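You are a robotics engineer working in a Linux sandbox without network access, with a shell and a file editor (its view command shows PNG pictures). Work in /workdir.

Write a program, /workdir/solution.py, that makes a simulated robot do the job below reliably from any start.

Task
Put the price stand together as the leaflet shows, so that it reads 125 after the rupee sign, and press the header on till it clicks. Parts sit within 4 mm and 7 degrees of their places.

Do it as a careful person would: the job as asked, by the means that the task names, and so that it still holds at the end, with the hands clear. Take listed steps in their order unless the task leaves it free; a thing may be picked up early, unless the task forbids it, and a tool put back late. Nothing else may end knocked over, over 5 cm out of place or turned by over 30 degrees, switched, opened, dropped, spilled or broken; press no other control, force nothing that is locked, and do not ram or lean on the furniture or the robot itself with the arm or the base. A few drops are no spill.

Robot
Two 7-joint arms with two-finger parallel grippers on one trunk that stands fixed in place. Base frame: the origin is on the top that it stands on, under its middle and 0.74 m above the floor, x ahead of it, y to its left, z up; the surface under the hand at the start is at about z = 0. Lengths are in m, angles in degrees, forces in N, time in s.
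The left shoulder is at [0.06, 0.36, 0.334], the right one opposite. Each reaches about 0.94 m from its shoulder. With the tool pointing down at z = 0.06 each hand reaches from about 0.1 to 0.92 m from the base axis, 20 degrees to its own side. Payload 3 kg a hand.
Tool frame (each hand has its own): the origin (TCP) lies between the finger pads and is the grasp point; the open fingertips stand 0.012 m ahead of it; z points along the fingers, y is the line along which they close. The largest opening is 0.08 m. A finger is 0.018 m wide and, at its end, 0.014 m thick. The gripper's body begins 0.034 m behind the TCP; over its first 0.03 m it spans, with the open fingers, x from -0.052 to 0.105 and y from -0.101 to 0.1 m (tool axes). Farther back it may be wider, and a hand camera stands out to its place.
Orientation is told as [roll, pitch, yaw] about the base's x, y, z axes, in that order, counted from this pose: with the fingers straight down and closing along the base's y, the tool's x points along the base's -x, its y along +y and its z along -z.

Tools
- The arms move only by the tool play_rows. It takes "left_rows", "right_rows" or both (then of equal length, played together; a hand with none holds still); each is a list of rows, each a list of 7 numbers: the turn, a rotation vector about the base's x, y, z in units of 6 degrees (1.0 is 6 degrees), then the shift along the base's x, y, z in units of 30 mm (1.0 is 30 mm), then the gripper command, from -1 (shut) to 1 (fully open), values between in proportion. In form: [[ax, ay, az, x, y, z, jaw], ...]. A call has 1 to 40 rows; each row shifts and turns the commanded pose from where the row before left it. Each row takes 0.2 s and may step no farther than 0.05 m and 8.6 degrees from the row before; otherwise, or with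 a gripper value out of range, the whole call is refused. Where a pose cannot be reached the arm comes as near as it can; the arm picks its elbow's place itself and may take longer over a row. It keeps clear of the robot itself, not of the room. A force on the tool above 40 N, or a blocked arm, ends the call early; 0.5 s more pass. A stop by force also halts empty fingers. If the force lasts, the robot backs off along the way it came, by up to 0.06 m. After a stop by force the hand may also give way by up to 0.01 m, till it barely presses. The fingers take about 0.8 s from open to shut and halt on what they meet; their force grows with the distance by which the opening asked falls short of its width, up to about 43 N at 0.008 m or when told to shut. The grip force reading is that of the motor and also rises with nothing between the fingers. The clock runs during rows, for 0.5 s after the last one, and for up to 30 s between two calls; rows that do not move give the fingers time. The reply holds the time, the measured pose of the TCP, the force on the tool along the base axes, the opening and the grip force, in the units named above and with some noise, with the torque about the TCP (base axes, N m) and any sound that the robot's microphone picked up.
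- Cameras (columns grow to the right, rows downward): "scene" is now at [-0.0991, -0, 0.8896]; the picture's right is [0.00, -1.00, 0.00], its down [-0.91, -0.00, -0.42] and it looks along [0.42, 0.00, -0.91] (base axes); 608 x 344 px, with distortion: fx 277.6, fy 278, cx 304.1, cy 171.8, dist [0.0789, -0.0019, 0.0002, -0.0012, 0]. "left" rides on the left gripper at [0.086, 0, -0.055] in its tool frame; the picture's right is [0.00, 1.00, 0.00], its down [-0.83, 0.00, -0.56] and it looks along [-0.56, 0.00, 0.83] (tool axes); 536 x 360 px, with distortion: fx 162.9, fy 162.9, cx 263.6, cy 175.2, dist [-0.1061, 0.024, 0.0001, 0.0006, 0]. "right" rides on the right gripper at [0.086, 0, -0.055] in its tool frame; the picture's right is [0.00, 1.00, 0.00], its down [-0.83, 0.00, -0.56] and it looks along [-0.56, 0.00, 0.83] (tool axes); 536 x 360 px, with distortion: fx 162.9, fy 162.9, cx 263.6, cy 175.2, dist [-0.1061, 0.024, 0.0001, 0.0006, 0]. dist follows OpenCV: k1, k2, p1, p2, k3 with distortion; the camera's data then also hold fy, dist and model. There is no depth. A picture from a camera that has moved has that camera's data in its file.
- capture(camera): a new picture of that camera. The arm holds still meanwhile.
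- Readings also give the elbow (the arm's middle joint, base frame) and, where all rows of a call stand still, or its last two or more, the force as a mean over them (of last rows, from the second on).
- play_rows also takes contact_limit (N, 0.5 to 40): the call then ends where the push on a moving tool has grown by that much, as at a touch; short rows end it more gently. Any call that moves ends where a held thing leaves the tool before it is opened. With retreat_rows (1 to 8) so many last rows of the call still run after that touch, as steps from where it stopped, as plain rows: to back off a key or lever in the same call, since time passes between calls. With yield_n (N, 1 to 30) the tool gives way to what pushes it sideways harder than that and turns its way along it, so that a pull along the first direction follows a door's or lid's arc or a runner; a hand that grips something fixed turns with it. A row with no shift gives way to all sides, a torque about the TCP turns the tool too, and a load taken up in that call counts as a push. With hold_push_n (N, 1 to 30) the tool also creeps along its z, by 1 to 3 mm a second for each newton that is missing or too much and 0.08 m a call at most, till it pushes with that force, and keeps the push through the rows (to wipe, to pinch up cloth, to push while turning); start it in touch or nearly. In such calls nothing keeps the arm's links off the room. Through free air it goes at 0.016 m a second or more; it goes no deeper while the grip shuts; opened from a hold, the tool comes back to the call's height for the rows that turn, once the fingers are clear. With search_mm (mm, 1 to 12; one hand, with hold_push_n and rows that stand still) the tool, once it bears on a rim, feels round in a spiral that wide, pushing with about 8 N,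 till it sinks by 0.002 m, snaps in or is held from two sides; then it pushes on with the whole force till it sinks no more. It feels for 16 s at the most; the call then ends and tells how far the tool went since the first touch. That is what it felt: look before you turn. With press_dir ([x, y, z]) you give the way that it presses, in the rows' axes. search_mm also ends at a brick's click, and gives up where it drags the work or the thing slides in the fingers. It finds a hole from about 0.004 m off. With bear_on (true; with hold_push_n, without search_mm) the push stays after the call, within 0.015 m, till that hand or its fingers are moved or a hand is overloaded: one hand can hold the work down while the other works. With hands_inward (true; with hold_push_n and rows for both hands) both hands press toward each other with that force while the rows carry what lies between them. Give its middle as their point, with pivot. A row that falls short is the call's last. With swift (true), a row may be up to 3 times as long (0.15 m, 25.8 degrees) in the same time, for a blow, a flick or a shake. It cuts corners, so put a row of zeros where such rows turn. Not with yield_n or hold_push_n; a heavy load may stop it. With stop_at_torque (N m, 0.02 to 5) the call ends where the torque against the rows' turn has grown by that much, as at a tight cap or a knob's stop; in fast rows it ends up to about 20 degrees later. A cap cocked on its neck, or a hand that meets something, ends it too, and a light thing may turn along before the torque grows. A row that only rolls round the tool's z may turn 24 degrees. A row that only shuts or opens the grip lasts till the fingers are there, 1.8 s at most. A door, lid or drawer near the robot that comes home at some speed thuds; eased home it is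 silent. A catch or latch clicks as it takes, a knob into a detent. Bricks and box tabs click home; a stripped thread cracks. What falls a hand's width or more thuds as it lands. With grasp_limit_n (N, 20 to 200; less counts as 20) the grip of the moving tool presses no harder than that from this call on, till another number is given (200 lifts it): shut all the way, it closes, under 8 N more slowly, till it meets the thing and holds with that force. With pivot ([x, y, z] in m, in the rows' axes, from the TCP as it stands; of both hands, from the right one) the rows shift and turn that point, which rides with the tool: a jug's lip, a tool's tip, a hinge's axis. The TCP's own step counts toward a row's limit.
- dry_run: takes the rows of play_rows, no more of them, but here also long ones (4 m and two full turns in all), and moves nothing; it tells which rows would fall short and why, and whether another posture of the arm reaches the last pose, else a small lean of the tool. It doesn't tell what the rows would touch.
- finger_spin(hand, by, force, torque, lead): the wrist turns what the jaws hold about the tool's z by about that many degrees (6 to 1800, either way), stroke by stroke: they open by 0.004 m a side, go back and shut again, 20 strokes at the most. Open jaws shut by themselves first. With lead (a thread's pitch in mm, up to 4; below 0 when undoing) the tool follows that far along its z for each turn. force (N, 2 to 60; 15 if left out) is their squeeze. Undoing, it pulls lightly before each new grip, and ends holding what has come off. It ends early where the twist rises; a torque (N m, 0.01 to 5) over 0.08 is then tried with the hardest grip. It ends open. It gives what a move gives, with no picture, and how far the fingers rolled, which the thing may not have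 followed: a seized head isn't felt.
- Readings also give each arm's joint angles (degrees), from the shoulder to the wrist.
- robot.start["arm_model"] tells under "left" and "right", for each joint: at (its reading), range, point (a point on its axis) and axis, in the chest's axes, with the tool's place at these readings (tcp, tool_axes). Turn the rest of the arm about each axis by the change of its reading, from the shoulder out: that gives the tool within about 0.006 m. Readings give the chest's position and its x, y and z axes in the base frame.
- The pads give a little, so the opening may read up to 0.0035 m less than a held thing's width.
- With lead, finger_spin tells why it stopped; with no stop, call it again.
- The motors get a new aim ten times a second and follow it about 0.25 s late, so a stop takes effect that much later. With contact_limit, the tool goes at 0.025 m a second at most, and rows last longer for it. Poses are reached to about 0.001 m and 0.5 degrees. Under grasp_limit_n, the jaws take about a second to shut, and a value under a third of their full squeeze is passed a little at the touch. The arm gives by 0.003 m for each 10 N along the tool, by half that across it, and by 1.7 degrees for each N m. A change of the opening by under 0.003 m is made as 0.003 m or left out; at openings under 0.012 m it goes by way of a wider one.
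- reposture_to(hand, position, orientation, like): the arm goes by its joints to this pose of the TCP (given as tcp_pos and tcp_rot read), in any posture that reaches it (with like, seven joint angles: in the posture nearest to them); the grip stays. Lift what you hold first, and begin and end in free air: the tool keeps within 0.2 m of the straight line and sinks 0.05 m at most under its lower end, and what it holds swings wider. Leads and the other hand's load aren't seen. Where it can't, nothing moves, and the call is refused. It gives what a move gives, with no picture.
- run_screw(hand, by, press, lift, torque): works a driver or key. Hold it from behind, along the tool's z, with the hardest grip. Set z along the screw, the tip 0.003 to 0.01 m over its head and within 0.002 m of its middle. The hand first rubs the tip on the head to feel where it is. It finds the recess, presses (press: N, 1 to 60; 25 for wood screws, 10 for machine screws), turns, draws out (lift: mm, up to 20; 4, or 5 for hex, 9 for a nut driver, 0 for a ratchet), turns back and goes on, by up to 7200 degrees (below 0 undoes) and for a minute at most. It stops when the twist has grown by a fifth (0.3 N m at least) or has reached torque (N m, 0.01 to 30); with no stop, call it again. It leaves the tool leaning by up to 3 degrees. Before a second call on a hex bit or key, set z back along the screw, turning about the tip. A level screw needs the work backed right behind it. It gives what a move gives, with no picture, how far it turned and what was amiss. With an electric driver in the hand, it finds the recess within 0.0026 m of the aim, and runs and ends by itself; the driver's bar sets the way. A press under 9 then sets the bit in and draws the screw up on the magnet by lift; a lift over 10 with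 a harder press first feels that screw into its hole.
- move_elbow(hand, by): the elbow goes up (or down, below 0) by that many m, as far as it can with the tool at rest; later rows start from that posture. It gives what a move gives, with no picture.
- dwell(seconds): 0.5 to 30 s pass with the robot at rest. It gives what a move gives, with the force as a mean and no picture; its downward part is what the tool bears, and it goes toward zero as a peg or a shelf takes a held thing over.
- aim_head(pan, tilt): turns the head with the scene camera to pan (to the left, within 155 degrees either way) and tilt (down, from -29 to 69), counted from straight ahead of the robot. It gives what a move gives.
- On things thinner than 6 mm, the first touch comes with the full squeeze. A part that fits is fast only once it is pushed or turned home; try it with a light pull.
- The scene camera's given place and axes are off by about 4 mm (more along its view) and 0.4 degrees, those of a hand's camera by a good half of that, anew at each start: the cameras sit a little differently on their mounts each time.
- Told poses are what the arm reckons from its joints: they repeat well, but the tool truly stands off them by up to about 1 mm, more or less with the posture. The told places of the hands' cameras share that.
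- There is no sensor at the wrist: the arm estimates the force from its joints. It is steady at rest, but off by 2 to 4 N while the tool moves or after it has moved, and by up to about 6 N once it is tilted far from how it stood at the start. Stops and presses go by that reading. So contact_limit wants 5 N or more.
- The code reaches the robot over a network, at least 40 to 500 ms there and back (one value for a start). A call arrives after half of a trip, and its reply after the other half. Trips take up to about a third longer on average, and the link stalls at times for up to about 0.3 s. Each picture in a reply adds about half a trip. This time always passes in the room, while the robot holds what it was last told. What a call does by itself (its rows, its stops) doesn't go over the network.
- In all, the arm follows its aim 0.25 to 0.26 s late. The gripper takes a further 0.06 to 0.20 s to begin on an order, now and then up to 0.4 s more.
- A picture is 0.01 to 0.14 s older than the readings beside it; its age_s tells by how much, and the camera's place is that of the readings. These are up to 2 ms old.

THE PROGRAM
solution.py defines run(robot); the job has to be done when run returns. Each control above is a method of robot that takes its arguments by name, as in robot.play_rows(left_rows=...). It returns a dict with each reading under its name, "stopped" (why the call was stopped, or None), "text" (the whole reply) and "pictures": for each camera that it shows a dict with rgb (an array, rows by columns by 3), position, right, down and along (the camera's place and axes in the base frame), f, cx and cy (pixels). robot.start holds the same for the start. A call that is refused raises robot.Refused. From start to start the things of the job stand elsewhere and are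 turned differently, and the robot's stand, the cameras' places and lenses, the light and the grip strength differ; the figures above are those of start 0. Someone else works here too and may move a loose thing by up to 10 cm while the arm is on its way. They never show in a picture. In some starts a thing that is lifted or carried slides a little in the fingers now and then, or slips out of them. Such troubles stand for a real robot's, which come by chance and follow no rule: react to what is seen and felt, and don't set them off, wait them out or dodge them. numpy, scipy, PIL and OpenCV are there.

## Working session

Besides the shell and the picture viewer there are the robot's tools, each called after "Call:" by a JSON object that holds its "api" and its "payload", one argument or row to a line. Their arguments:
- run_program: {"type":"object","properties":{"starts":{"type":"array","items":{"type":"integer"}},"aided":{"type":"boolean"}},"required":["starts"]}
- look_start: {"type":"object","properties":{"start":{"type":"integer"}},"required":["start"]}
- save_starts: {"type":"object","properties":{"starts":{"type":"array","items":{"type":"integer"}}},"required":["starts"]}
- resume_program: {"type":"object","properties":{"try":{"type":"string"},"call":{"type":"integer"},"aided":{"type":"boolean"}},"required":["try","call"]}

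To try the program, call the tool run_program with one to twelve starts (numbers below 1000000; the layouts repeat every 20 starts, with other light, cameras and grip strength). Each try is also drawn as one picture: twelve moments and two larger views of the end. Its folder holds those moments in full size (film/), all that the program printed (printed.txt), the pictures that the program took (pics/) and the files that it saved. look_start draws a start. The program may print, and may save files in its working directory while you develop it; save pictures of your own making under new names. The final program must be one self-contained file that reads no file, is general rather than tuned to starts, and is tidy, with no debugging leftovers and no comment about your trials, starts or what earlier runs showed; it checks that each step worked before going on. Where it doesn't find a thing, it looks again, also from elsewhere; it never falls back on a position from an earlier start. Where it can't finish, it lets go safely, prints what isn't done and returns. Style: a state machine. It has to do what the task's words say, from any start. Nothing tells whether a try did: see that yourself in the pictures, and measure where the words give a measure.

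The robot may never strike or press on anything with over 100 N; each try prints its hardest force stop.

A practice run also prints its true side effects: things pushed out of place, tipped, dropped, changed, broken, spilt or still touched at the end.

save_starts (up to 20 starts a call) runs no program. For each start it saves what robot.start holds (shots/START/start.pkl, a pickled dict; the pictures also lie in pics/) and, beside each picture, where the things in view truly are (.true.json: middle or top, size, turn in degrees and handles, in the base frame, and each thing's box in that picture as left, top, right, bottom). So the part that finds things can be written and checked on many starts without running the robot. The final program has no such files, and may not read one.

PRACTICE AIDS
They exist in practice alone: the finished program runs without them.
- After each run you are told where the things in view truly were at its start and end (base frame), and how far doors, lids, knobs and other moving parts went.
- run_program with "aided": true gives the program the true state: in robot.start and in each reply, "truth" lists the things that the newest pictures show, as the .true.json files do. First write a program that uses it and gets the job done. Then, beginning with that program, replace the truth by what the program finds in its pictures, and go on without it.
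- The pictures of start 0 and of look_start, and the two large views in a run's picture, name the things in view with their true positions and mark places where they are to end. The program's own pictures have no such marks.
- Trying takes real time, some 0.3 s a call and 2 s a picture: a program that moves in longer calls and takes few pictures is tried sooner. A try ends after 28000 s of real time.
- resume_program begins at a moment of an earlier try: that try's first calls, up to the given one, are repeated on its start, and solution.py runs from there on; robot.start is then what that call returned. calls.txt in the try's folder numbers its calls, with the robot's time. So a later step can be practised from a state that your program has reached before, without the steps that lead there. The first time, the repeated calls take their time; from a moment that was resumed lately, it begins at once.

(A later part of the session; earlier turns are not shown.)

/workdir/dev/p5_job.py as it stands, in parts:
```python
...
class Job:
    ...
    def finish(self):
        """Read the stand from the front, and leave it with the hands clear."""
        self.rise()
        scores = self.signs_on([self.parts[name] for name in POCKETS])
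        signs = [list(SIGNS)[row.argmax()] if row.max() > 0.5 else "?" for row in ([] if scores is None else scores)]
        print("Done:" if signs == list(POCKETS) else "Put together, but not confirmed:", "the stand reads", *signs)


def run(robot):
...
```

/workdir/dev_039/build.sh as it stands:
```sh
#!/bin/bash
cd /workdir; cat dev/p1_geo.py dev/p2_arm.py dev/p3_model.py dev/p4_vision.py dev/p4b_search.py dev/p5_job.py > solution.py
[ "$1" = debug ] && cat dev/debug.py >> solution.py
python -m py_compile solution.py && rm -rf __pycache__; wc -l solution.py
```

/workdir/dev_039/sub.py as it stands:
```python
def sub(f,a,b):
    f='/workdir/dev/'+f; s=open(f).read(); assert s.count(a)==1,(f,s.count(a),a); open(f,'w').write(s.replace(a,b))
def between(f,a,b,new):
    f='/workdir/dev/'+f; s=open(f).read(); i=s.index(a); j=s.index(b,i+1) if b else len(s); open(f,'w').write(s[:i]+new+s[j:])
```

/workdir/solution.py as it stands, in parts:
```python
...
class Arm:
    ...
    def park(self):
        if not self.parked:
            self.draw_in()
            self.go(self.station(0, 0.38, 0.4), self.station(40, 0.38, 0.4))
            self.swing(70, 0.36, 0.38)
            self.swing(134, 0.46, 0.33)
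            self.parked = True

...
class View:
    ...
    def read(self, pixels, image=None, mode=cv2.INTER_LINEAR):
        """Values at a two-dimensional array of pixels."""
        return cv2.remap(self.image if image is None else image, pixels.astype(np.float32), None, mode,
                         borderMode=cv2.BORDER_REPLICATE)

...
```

View /workdir/runs/041_start318/film.png

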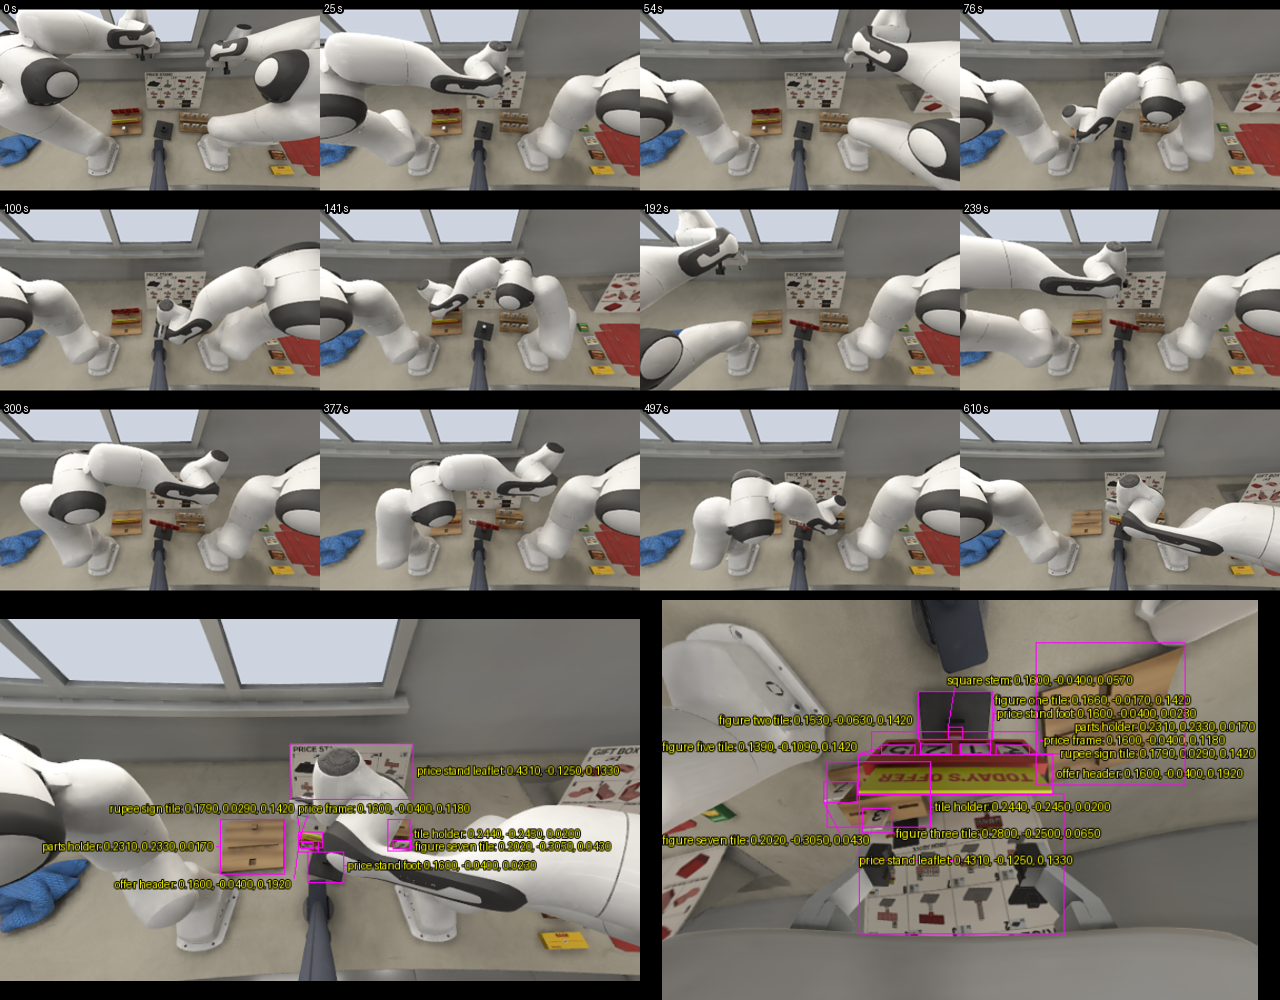

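View /workdir/runs/041_start311/film.png

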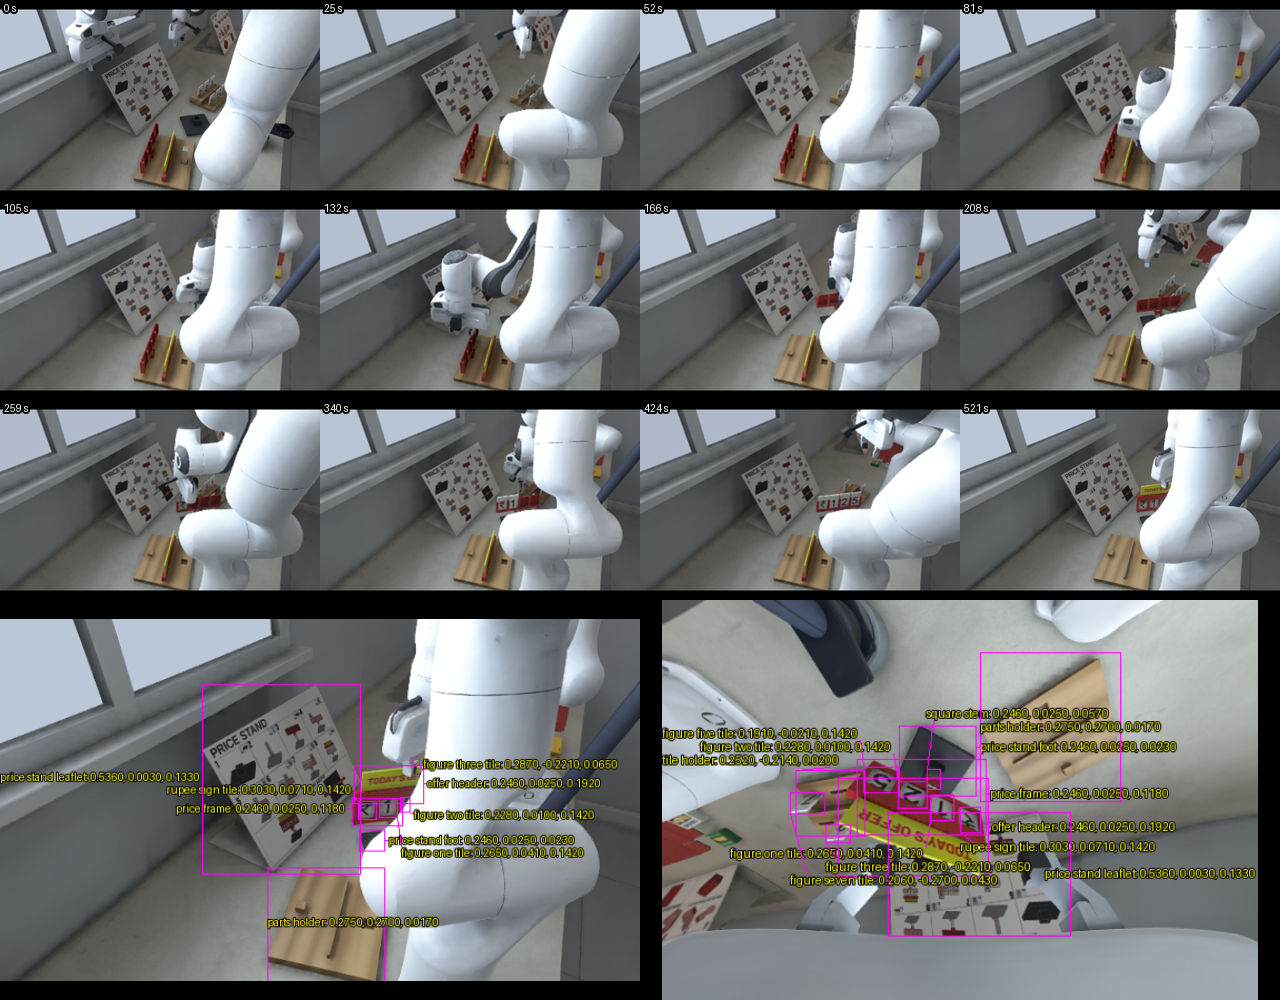

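```bash
cd /workdir && cp -r dev dev_041; cat runs/041_start318/printed.txt
```

```text
Slipped out of the fingers: rupee
The header has clicked
Done: the stand reads rupee 1 2 5
```

```bash
cd /workdir && cat > /tmp/e2.py <<'EOF'
exec(open('/workdir/dev/sub.py').read())
f='p5_job.py'
sub(f,'''"the stand reads", *signs)
''','''"the stand reads", *signs)
        self.arm.park()
''')
EOF
python /tmp/e2.py && dev/build.sh && cat dev/moved.py && rm -rf dev_042 && cp -r dev dev_042 && tail -32 solution.py
```

```text
1868 solution.py
import pickle,glob,sys,numpy as np,re
n=0
for f in sorted(sum((glob.glob(f'/workdir/runs/{r}_*/rec.pkl') for r in sys.argv[1:]),[])):
    d=pickle.load(open(f,'rb')); c=d['calls']; log=open(f[:-7]+'log.txt').read().splitlines(); n+=1
    slides=[int(l.split()[0]) for l in log if '  slide ' in l and 'True [ 0. 0. 0.]' not in l and not l.endswith('[0. 0. 0.]')]
    states=[(int(l.split()[0]),' '.join(l.split()[2:4])) for l in log if re.match(r' *\d+ +[\d.]+ [A-Z_]+ \[',l)]
    last={}
    for i,(nm,k,r) in enumerate(c):
        if nm=='capture' and r.get('truth'):
            t=r['truth']
            for x in (t['things'] if isinstance(t,dict) else t):
                if x['name'] in('price stand foot','parts holder','tile holder','price stand leaflet'):
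                    p=np.array(x['centre']); o=last.get(x['name'])
                    if o and np.linalg.norm(p-o[1])>0.012 and not any(o[0]<=s<=i+1 for s in slides):
                        print(f.split('/')[-2],i+1,x['name'],((p-o[1])[:2]*1e3).round(),x['yaw']-o[2],[s for k,s in states if k<=i][-1])
                    last[x['name']]=(i,p,x['yaw'])
print(n,'runs')
        if self.other_hand:
            self.lay_back()
        elif self.load():
            self.put_back()
        self.rise()

    def finish(self):
        """Read the stand from the front, and leave it with the hands clear."""
        self.rise()
        scores = self.signs_on([self.parts[name] for name in POCKETS])
        signs = [list(SIGNS)[row.argmax()] if row.max() > 0.5 else "?" for row in ([] if scores is None else scores)]
        print("Done:" if signs == list(POCKETS) else "Put together, but not confirmed:", "the stand reads", *signs)
        self.arm.park()


def run(robot):
    job = Job(robot)
    state, failed = job.begin, False
    while state:
        try:
            state = state()
        except (Slipped, Bumped, Trouble, robot.Refused) as trouble:
            if failed or not job.todo:
                return
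            if isinstance(trouble, Slipped):
                state = job.lost
            elif isinstance(trouble, Bumped):
                print(f"The arm was stopped: {trouble}")
                state = job.back_off
            else:
                print(f"Not done: {', '.join(job.todo)} ({trouble})")
                state, failed = job.give_up, True
```

Call:
{"api": "run_program", "payload": {
  "starts": [322,323,324,325,326,327,328,329,330,331,332,333]
}}

```text
start 322: the program ran to its end; ended at 599 s after 427 calls; force stops 0; side effects: none; picture: runs/042_start322/film.png
truly, at the start (base frame, m): price stand foot middle [0.226, 0.0, 0.023], turned 168.0 degrees; square stem middle [0.164, 0.261, 0.049], turned -93.0 degrees; price frame middle [0.296, 0.255, 0.057], turned -93.0 degrees; rupee sign tile middle [0.178, -0.209, 0.043], turned -91.0 degrees; figure one tile middle [0.248, -0.273, 0.065], turned -91.0 degrees; figure two tile middle [0.249, -0.145, 0.065], turned -91.0 degrees; figure five tile middle [0.179, -0.145, 0.043], turned -91.0 degrees; offer header middle [0.222, 0.258, 0.053], turned -93.0 degrees; price stand leaflet middle [0.473, -0.008, 0.133], turned -94.0 degrees; figure three tile middle [0.248, -0.209, 0.065], turned -91.0 degrees; tile holder middle [0.213, -0.209, 0.02], turned -91.0 degrees; figure seven tile middle [0.178, -0.273, 0.043], turned -91.0 degrees
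truly, at the end (base frame, m): price stand foot middle [0.265, 0.023, 0.023], turned 168.0 degrees; square stem middle [0.265, 0.023, 0.057], turned -102.0 degrees; price frame middle [0.265, 0.023, 0.118], turned -101.0 degrees; rupee sign tile middle [0.279, 0.093, 0.142], turned -101.0 degrees; figure one tile middle [0.27, 0.046, 0.142], turned -101.0 degrees; figure two tile middle [0.261, -0.001, 0.142], turned -101.0 degrees; figure five tile middle [0.251, -0.048, 0.142], turned -101.0 degrees; offer header middle [0.265, 0.023, 0.192], turned -101.0 degrees; rakhi packet middle [-0.085, -0.675, 0.009], turned -87.0 degrees
The header has clicked
Done: the stand reads rupee 1 2 5

start 323: the program ran to its end; ended at 452 s after 355 calls; force stops 0; side effects: none; picture: runs/042_start323/film.png
truly, at the start (base frame, m): price stand foot middle [0.356, 0.098, 0.023], turned 89.0 degrees; square stem middle [0.266, 0.308, 0.049], turned -95.0 degrees; price frame middle [0.398, 0.297, 0.057], turned -95.0 degrees; rupee sign tile middle [0.281, -0.162, 0.043], turned -93.0 degrees; figure one tile middle [0.347, -0.23, 0.065], turned -93.0 degrees; figure two tile middle [0.355, -0.102, 0.065], turned -93.0 degrees; figure five tile middle [0.285, -0.098, 0.043], turned -93.0 degrees; offer header middle [0.323, 0.304, 0.053], turned -95.0 degrees; price stand leaflet middle [0.587, 0.153, 0.133], turned -81.0 degrees; figure three tile middle [0.351, -0.166, 0.065], turned -93.0 degrees; tile holder middle [0.316, -0.164, 0.02], turned -93.0 degrees; figure seven tile middle [0.277, -0.226, 0.043], turned -93.0 degrees; parts holder middle [0.333, 0.303, 0.017], turned -95.0 degrees
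truly, at the end (base frame, m): price stand foot middle [0.356, 0.098, 0.023], turned 89.0 degrees; square stem middle [0.356, 0.098, 0.057], turned -91.0 degrees; price frame middle [0.356, 0.098, 0.118], turned -91.0 degrees; rupee sign tile middle [0.357, 0.17, 0.142], turned -91.0 degrees; figure one tile middle [0.357, 0.122, 0.142], turned -91.0 degrees; figure two tile middle [0.356, 0.074, 0.142], turned -91.0 degrees; figure five tile middle [0.356, 0.025, 0.142], turned -90.0 degrees; offer header middle [0.356, 0.098, 0.192], turned -91.0 degrees; rakhi packet middle [0.015, -0.625, 0.009], turned -87.0 degrees
The header has clicked
Done: the stand reads rupee 1 2 5

start 324: the program ran to its end; ended at 708 s after 435 calls; force stops 0; side effects: none; picture: runs/042_start324/film.png
truly, at the start (base frame, m): price stand foot middle [0.302, 0.027, 0.023], turned -63.0 degrees; square stem middle [0.263, 0.298, 0.049], turned -87.0 degrees; price frame middle [0.396, 0.305, 0.057], turned -87.0 degrees; figure one tile middle [0.36, -0.269, 0.065], turned -90.0 degrees; figure two tile middle [0.36, -0.141, 0.065], turned -90.0 degrees; figure five tile middle [0.29, -0.141, 0.043], turned -90.0 degrees; offer header middle [0.321, 0.301, 0.053], turned -87.0 degrees; price stand leaflet middle [0.559, 0.112, 0.133], turned -94.0 degrees; figure three tile middle [0.36, -0.205, 0.065], turned -90.0 degrees; tile holder middle [0.325, -0.205, 0.02], turned -90.0 degrees; parts holder middle [0.331, 0.301, 0.017], turned -87.0 degrees
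truly, at the end (base frame, m): price stand foot middle [0.302, 0.027, 0.023], turned -63.0 degrees; square stem middle [0.302, 0.027, 0.057], turned -63.0 degrees; price frame middle [0.302, 0.027, 0.118], turned -63.0 degrees; rupee sign tile middle [0.269, 0.092, 0.142], turned -62.0 degrees; figure one tile middle [0.29, 0.049, 0.142], turned -62.0 degrees; figure two tile middle [0.313, 0.006, 0.142], turned -63.0 degrees; figure five tile middle [0.335, -0.037, 0.142], turned -62.0 degrees; offer header middle [0.302, 0.027, 0.192], turned -62.0 degrees; rakhi packet middle [0.015, -0.675, 0.009], turned -87.0 degrees
The header has clicked
Done: the stand reads rupee 1 2 5

start 325: the program ran to its end; ended at 481 s after 372 calls; force stops 0; side effects: none; picture: runs/042_start325/film.png
truly, at the start (base frame, m): price stand foot middle [0.289, 0.06, 0.023], turned 36.0 degrees; square stem middle [0.217, 0.325, 0.049], turned -83.0 degrees; price frame middle [0.349, 0.34, 0.057], turned -83.0 degrees; rupee sign tile middle [0.23, -0.156, 0.043], turned -94.0 degrees; figure one tile middle [0.296, -0.224, 0.065], turned -94.0 degrees; figure two tile middle [0.304, -0.097, 0.065], turned -94.0 degrees; figure five tile middle [0.234, -0.092, 0.043], turned -94.0 degrees; offer header middle [0.275, 0.332, 0.053], turned -83.0 degrees; price stand leaflet middle [0.531, 0.049, 0.133], turned -91.0 degrees; parts holder middle [0.285, 0.333, 0.017], turned -83.0 degrees; figure three tile middle [0.3, -0.161, 0.065], turned -94.0 degrees; tile holder middle [0.265, -0.158, 0.02], turned -94.0 degrees; figure seven tile middle [0.226, -0.22, 0.043], turned -94.0 degrees
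truly, at the end (base frame, m): price stand foot middle [0.289, 0.059, 0.023], turned 36.0 degrees; square stem middle [0.289, 0.06, 0.057], turned -144.0 degrees; price frame middle [0.289, 0.059, 0.118], turned -144.0 degrees; rupee sign tile middle [0.348, 0.102, 0.142], turned -144.0 degrees; figure one tile middle [0.308, 0.074, 0.142], turned -144.0 degrees; figure two tile middle [0.27, 0.045, 0.142], turned -144.0 degrees; figure five tile middle [0.23, 0.016, 0.142], turned -144.0 degrees; offer header middle [0.289, 0.059, 0.192], turned -144.0 degrees; rakhi packet middle [-0.035, -0.625, 0.009], turned -87.0 degrees
Slipped out of the fingers: header
The header has clicked
Done: the stand reads rupee 1 2 5

start 326: the program ran to its end; ended at 584 s after 381 calls; force stops 0; side effects: none; picture: runs/042_start326/film.png
truly, at the start (base frame, m): price stand foot middle [0.318, 0.035, 0.023], turned -12.0 degrees; square stem middle [0.216, 0.259, 0.049], turned -85.0 degrees; price frame middle [0.348, 0.269, 0.057], turned -85.0 degrees; rupee sign tile middle [0.238, -0.206, 0.043], turned -88.0 degrees; figure one tile middle [0.311, -0.267, 0.065], turned -88.0 degrees; figure two tile middle [0.306, -0.139, 0.065], turned -88.0 degrees; figure five tile middle [0.236, -0.142, 0.043], turned -88.0 degrees; offer header middle [0.273, 0.263, 0.053], turned -85.0 degrees; price stand leaflet middle [0.526, 0.019, 0.133], turned -88.0 degrees; figure three tile middle [0.308, -0.203, 0.065], turned -88.0 degrees; tile holder middle [0.273, -0.204, 0.02], turned -88.0 degrees; figure seven tile middle [0.241, -0.269, 0.043], turned -88.0 degrees; parts holder middle [0.283, 0.264, 0.017], turned -85.0 degrees
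truly, at the end (base frame, m): price stand foot middle [0.318, 0.035, 0.023], turned -12.0 degrees; square stem middle [0.318, 0.035, 0.057], turned -102.0 degrees; price frame middle [0.318, 0.035, 0.118], turned -102.0 degrees; rupee sign tile middle [0.333, 0.106, 0.142], turned -102.0 degrees; figure one tile middle [0.323, 0.059, 0.142], turned -102.0 degrees; figure two tile middle [0.313, 0.012, 0.142], turned -102.0 degrees; figure five tile middle [0.303, -0.036, 0.142], turned -102.0 degrees; offer header middle [0.318, 0.035, 0.192], turned -102.0 degrees; rakhi packet middle [-0.035, -0.675, 0.009], turned -87.0 degrees
The header has clicked
Done: the stand reads rupee 1 2 5

start 327: the program ran to its end; ended at 398 s after 315 calls; force stops 0; side effects: none; picture: runs/042_start327/film.png
truly, at the start (base frame, m): price stand foot middle [0.314, 0.045, 0.023], turned -75.0 degrees; square stem middle [0.262, 0.305, 0.049], turned -90.0 degrees; price frame middle [0.395, 0.305, 0.057], turned -90.0 degrees; rupee sign tile middle [0.293, -0.161, 0.043], turned -89.0 degrees; figure one tile middle [0.364, -0.224, 0.065], turned -89.0 degrees; figure two tile middle [0.361, -0.096, 0.065], turned -89.0 degrees; figure five tile middle [0.291, -0.097, 0.043], turned -89.0 degrees; offer header middle [0.32, 0.305, 0.053], turned -90.0 degrees; figure three tile middle [0.363, -0.16, 0.065], turned -89.0 degrees; price stand leaflet middle [0.588, 0.018, 0.133], turned -83.0 degrees; tile holder middle [0.328, -0.16, 0.02], turned -89.0 degrees; figure seven tile middle [0.294, -0.225, 0.043], turned -89.0 degrees; parts holder middle [0.33, 0.305, 0.017], turned -90.0 degrees
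truly, at the end (base frame, m): price stand foot middle [0.314, 0.045, 0.023], turned -75.0 degrees; square stem middle [0.314, 0.045, 0.057], turned -165.0 degrees; price frame middle [0.314, 0.045, 0.118], turned -75.0 degrees; rupee sign tile middle [0.295, 0.115, 0.142], turned -75.0 degrees; figure one tile middle [0.308, 0.069, 0.142], turned -75.0 degrees; figure two tile middle [0.321, 0.023, 0.142], turned -75.0 degrees; figure five tile middle [0.333, -0.024, 0.142], turned -75.0 degrees; offer header middle [0.314, 0.045, 0.192], turned -75.0 degrees; rakhi packet middle [0.015, -0.625, 0.009], turned -87.0 degrees
The header has clicked
Done: the stand reads rupee 1 2 5

start 328: the program ran to its end; ended at 554 s after 409 calls; force stops 0; side effects: none; picture: runs/042_start328/film.png
truly, at the start (base frame, m): price stand foot middle [0.303, -0.032, 0.023], turned 158.0 degrees; square stem middle [0.263, 0.234, 0.049], turned -77.0 degrees; price frame middle [0.392, 0.265, 0.057], turned -77.0 degrees; rupee sign tile middle [0.291, -0.259, 0.043], turned -83.0 degrees; figure one tile middle [0.368, -0.314, 0.065], turned -83.0 degrees; figure two tile middle [0.353, -0.187, 0.065], turned -83.0 degrees; figure five tile middle [0.283, -0.196, 0.043], turned -83.0 degrees; offer header middle [0.32, 0.248, 0.053], turned -77.0 degrees; figure three tile middle [0.36, -0.251, 0.065], turned -83.0 degrees; figure seven tile middle [0.299, -0.323, 0.043], turned -83.0 degrees; tile holder middle [0.326, -0.255, 0.02], turned -83.0 degrees; price stand leaflet middle [0.566, -0.057, 0.133], turned -90.0 degrees; parts holder middle [0.329, 0.25, 0.017], turned -77.0 degrees
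truly, at the end (base frame, m): price stand foot middle [0.304, 0.01, 0.023], turned 158.0 degrees; square stem middle [0.304, 0.01, 0.057], turned -112.0 degrees; price frame middle [0.304, 0.01, 0.118], turned -112.0 degrees; rupee sign tile middle [0.331, 0.076, 0.142], turned -112.0 degrees; figure one tile middle [0.312, 0.032, 0.142], turned -112.0 degrees; figure two tile middle [0.294, -0.013, 0.142], turned -112.0 degrees; figure five tile middle [0.276, -0.058, 0.142], turned -112.0 degrees; offer header middle [0.304, 0.01, 0.192], turned -113.0 degrees; rakhi packet middle [0.015, -0.725, 0.009], turned -87.0 degrees
The header has clicked
Done: the stand reads rupee 1 2 5

start 329: the program ran to its end; ended at 405 s after 319 calls; force stops 0; side effects: none; picture: runs/042_start329/film.png
truly, at the start (base frame, m): price stand foot middle [0.263, 0.1, 0.023], turned 21.0 degrees; square stem middle [0.258, 0.354, 0.049], turned -94.0 degrees; price frame middle [0.39, 0.345, 0.057], turned -94.0 degrees; rupee sign tile middle [0.295, -0.108, 0.043], turned -86.0 degrees; figure one tile middle [0.369, -0.167, 0.065], turned -86.0 degrees; figure two tile middle [0.361, -0.039, 0.065], turned -86.0 degrees; figure five tile middle [0.291, -0.044, 0.043], turned -86.0 degrees; offer header middle [0.316, 0.35, 0.053], turned -94.0 degrees; price stand leaflet middle [0.583, 0.22, 0.133], turned -84.0 degrees; figure three tile middle [0.365, -0.103, 0.065], turned -86.0 degrees; parts holder middle [0.326, 0.349, 0.017], turned -94.0 degrees; tile holder middle [0.33, -0.105, 0.02], turned -86.0 degrees; figure seven tile middle [0.3, -0.172, 0.043], turned -86.0 degrees
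truly, at the end (base frame, m): price stand foot middle [0.263, 0.1, 0.023], turned 21.0 degrees; square stem middle [0.263, 0.1, 0.057], turned -69.0 degrees; price frame middle [0.263, 0.1, 0.118], turned -69.0 degrees; rupee sign tile middle [0.237, 0.167, 0.142], turned -68.0 degrees; figure one tile middle [0.254, 0.122, 0.142], turned -69.0 degrees; figure two tile middle [0.272, 0.077, 0.142], turned -68.0 degrees; figure five tile middle [0.289, 0.032, 0.142], turned -68.0 degrees; offer header middle [0.263, 0.1, 0.192], turned -68.0 degrees
The header has clicked
Done: the stand reads rupee 1 2 5

start 330: the program ran to its end; ended at 487 s after 363 calls; force stops 0; side effects: none; picture: runs/042_start330/film.png
truly, at the start (base frame, m): price stand foot middle [0.361, 0.108, 0.023], turned -120.0 degrees; square stem middle [0.266, 0.417, 0.049], turned -102.0 degrees; price frame middle [0.396, 0.389, 0.057], turned -102.0 degrees; rupee sign tile middle [0.29, -0.106, 0.043], turned -92.0 degrees; figure one tile middle [0.358, -0.172, 0.065], turned -92.0 degrees; figure two tile middle [0.361, -0.044, 0.065], turned -92.0 degrees; figure five tile middle [0.291, -0.042, 0.043], turned -92.0 degrees; offer header middle [0.323, 0.405, 0.053], turned -102.0 degrees; price stand leaflet middle [0.58, 0.199, 0.133], turned -86.0 degrees; figure three tile middle [0.36, -0.108, 0.065], turned -92.0 degrees; parts holder middle [0.333, 0.403, 0.017], turned -102.0 degrees; tile holder middle [0.325, -0.107, 0.02], turned -92.0 degrees; figure seven tile middle [0.288, -0.17, 0.043], turned -92.0 degrees
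truly, at the end (base frame, m): price stand foot middle [0.361, 0.108, 0.023], turned -120.0 degrees; square stem middle [0.361, 0.108, 0.057], turned -120.0 degrees; price frame middle [0.361, 0.108, 0.118], turned -119.0 degrees; rupee sign tile middle [0.396, 0.171, 0.142], turned -119.0 degrees; figure one tile middle [0.374, 0.129, 0.142], turned -119.0 degrees; figure two tile middle [0.35, 0.087, 0.142], turned -119.0 degrees; figure five tile middle [0.326, 0.045, 0.142], turned -119.0 degrees; offer header middle [0.361, 0.108, 0.192], turned -119.0 degrees
The header has clicked
Done: the stand reads rupee 1 2 5

start 331: the program ran to its end; ended at 476 s after 367 calls; force stops 0; side effects: none; picture: runs/042_start331/film.png
truly, at the start (base frame, m): price stand foot middle [0.246, 0.025, 0.023], turned -51.0 degrees; square stem middle [0.209, 0.252, 0.049], turned -75.0 degrees; price frame middle [0.338, 0.286, 0.057], turned -75.0 degrees; rupee sign tile middle [0.218, -0.207, 0.043], turned -101.0 degrees; figure one tile middle [0.274, -0.284, 0.065], turned -101.0 degrees; figure two tile middle [0.299, -0.158, 0.065], turned -101.0 degrees; figure five tile middle [0.231, -0.145, 0.043], turned -101.0 degrees; offer header middle [0.266, 0.267, 0.053], turned -75.0 degrees; price stand leaflet middle [0.536, 0.003, 0.133], turned -93.0 degrees; figure three tile middle [0.287, -0.221, 0.065], turned -101.0 degrees; parts holder middle [0.275, 0.27, 0.017], turned -75.0 degrees; tile holder middle [0.252, -0.214, 0.02], turned -101.0 degrees; figure seven tile middle [0.206, -0.27, 0.043], turned -101.0 degrees
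truly, at the end (base frame, m): price stand foot middle [0.246, 0.025, 0.023], turned -51.0 degrees; square stem middle [0.246, 0.025, 0.057], turned -50.0 degrees; price frame middle [0.246, 0.025, 0.118], turned -140.0 degrees; rupee sign tile middle [0.302, 0.071, 0.142], turned -139.0 degrees; figure one tile middle [0.265, 0.04, 0.142], turned -140.0 degrees; figure two tile middle [0.228, 0.01, 0.142], turned -141.0 degrees; figure five tile middle [0.191, -0.021, 0.142], turned -141.0 degrees; offer header middle [0.246, 0.025, 0.192], turned -140.0 degrees; rakhi packet middle [-0.035, -0.675, 0.009], turned -87.0 degrees
The header has clicked
Done: the stand reads rupee 1 2 5

start 332: the program ran to its end; ended at 478 s after 349 calls; force stops 0; side effects: none; picture: runs/042_start332/film.png
truly, at the start (base frame, m): price stand foot middle [0.229, 0.008, 0.023], turned 51.0 degrees; square stem middle [0.21, 0.254, 0.049], turned -84.0 degrees; price frame middle [0.343, 0.267, 0.057], turned -84.0 degrees; rupee sign tile middle [0.245, -0.206, 0.043], turned -93.0 degrees; figure one tile middle [0.312, -0.273, 0.065], turned -93.0 degrees; figure two tile middle [0.318, -0.146, 0.065], turned -93.0 degrees; figure five tile middle [0.248, -0.142, 0.043], turned -93.0 degrees; offer header middle [0.268, 0.259, 0.053], turned -84.0 degrees; price stand leaflet middle [0.514, -0.014, 0.133], turned -90.0 degrees; figure three tile middle [0.315, -0.21, 0.065], turned -93.0 degrees; tile holder middle [0.28, -0.208, 0.02], turned -93.0 degrees; figure seven tile middle [0.242, -0.27, 0.043], turned -93.0 degrees; parts holder middle [0.278, 0.26, 0.017], turned -84.0 degrees
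truly, at the end (base frame, m): price stand foot middle [0.229, 0.007, 0.023], turned 51.0 degrees; square stem middle [0.229, 0.007, 0.057], turned -129.0 degrees; price frame middle [0.229, 0.007, 0.118], turned -129.0 degrees; rupee sign tile middle [0.274, 0.063, 0.142], turned -129.0 degrees; figure one tile middle [0.244, 0.026, 0.142], turned -129.0 degrees; figure two tile middle [0.213, -0.011, 0.142], turned -129.0 degrees; figure five tile middle [0.183, -0.049, 0.142], turned -129.0 degrees; offer header middle [0.229, 0.007, 0.192], turned -129.0 degrees; rakhi packet middle [-0.035, -0.675, 0.009], turned -87.0 degrees
The header has clicked
Done: the stand reads rupee 1 2 5

start 333: the program ran to its end; ended at 530 s after 380 calls; force stops 0; side effects: none; picture: runs/042_start333/film.png
truly, at the start (base frame, m): price stand foot middle [0.327, -0.042, 0.023], turned -137.0 degrees; square stem middle [0.266, 0.216, 0.049], turned -100.0 degrees; price frame middle [0.397, 0.193, 0.057], turned -100.0 degrees; rupee sign tile middle [0.275, -0.259, 0.043], turned -94.0 degrees; figure one tile middle [0.34, -0.328, 0.065], turned -94.0 degrees; figure two tile middle [0.349, -0.2, 0.065], turned -94.0 degrees; figure five tile middle [0.279, -0.195, 0.043], turned -94.0 degrees; offer header middle [0.323, 0.206, 0.053], turned -100.0 degrees; price stand leaflet middle [0.587, 0.043, 0.133], turned -95.0 degrees; figure three tile middle [0.344, -0.264, 0.065], turned -94.0 degrees; tile holder middle [0.309, -0.262, 0.02], turned -94.0 degrees; figure seven tile middle [0.27, -0.323, 0.043], turned -94.0 degrees; parts holder middle [0.333, 0.204, 0.017], turned -100.0 degrees
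truly, at the end (base frame, m): price stand foot middle [0.302, -0.027, 0.023], turned -137.0 degrees; square stem middle [0.302, -0.028, 0.057], turned -137.0 degrees; price frame middle [0.302, -0.027, 0.118], turned -137.0 degrees; rupee sign tile middle [0.355, 0.021, 0.142], turned -138.0 degrees; figure one tile middle [0.32, -0.011, 0.142], turned -137.0 degrees; figure two tile middle [0.284, -0.043, 0.142], turned -137.0 degrees; figure five tile middle [0.249, -0.076, 0.142], turned -138.0 degrees; offer header middle [0.302, -0.028, 0.192], turned -138.0 degrees; rakhi packet middle [0.015, -0.725, 0.009], turned -87.0 degrees
The header has clicked
Done: the stand reads rupee 1 2 5
```

View /workdir/runs/042_start325/film.png

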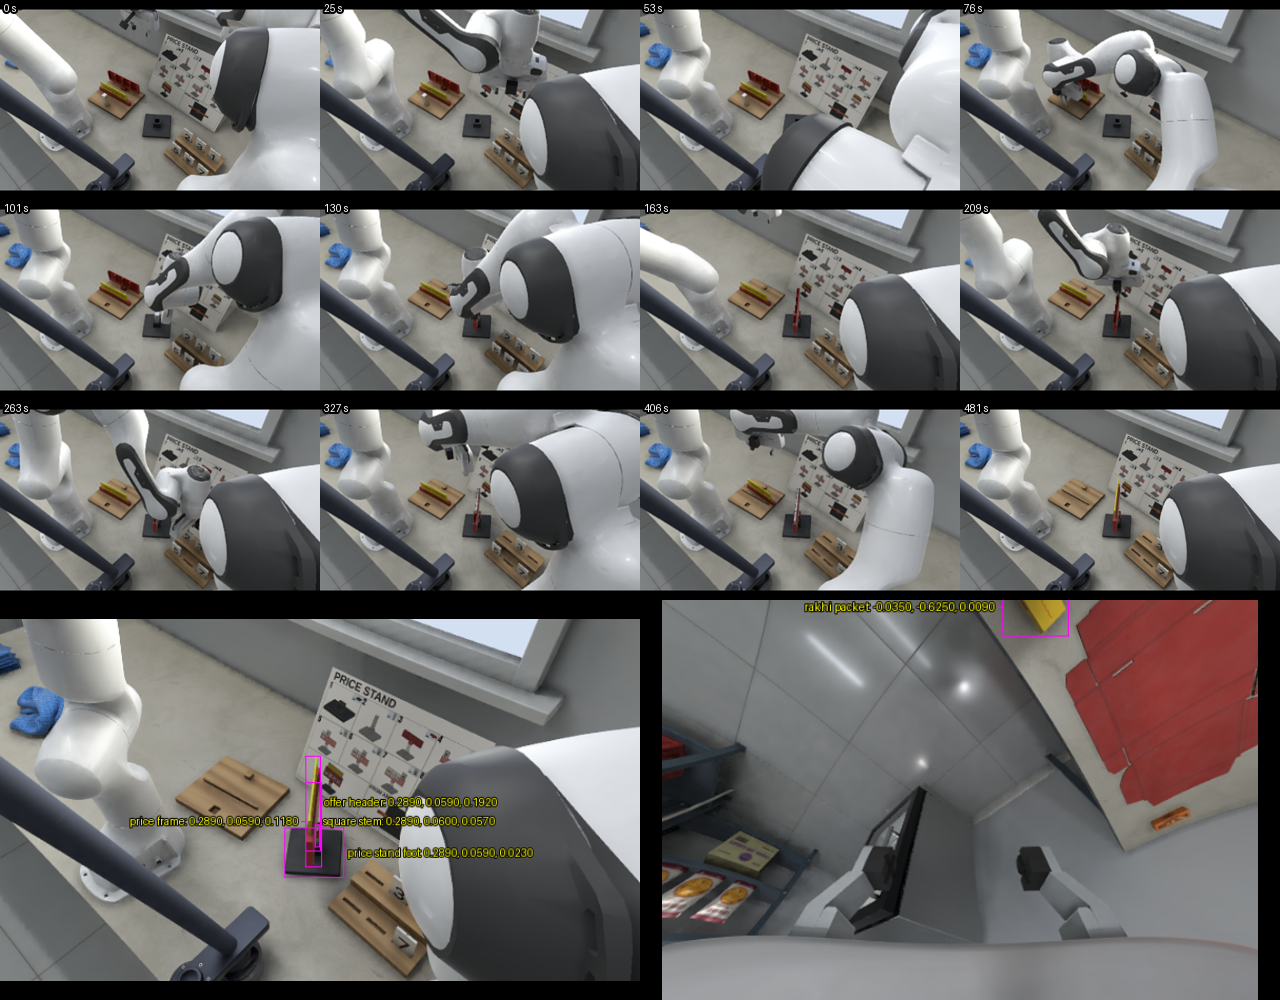

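```bash
cd /workdir && ls runs/042_start325 runs/042_start325/film; ls runs/042_start325/pics | tail -8; tail -12 runs/042_start325/calls.txt | cut -c1-200; python dev/moved.py 036 037 038 040 023 024 | tail -20
```

```text
runs/042_start325:
calls.txt
film
film.png
pics
printed.txt
solution.py

runs/042_start325/film:
00_0s.png
01_25s.png
02_53s.png
03_76s.png
04_101s.png
05_130s.png
06_163s.png
07_209s.png
08_263s.png
09_327s.png
10_406s.png
11_481s.png
401_right.json
401_right.png
403_right.json
403_right.png
407_right.json
407_right.png
409_right.json
409_right.png
361 461.8 s capture
362 463.6 s play_rows
363 463.7 s dry_run
364 466.2 s play_rows
365 466.2 s capture
366 467.1 s play_rows
367 467.1 s capture
368 468.6 s play_rows
369 470.6 s play_rows
370 475.3 s play_rows
371 478.2 s reposture_to
372 481.3 s reposture_to
023_start116 25 price stand foot [-33.  35.] 0.0 ARRANGE ['stem']
023_start116 27 price stand foot [-13.  14.] 0.0 ARRANGE ['stem']
023_start139 25 price stand foot [-75. -12.] 0.0 ARRANGE ['stem']
037_start208 25 price stand foot [ 7. 50.] 0.0 ARRANGE ['stem']
037_start213 246 parts holder [-17.  -7.] -4.0 SEARCH ['frame']
42 runs
```

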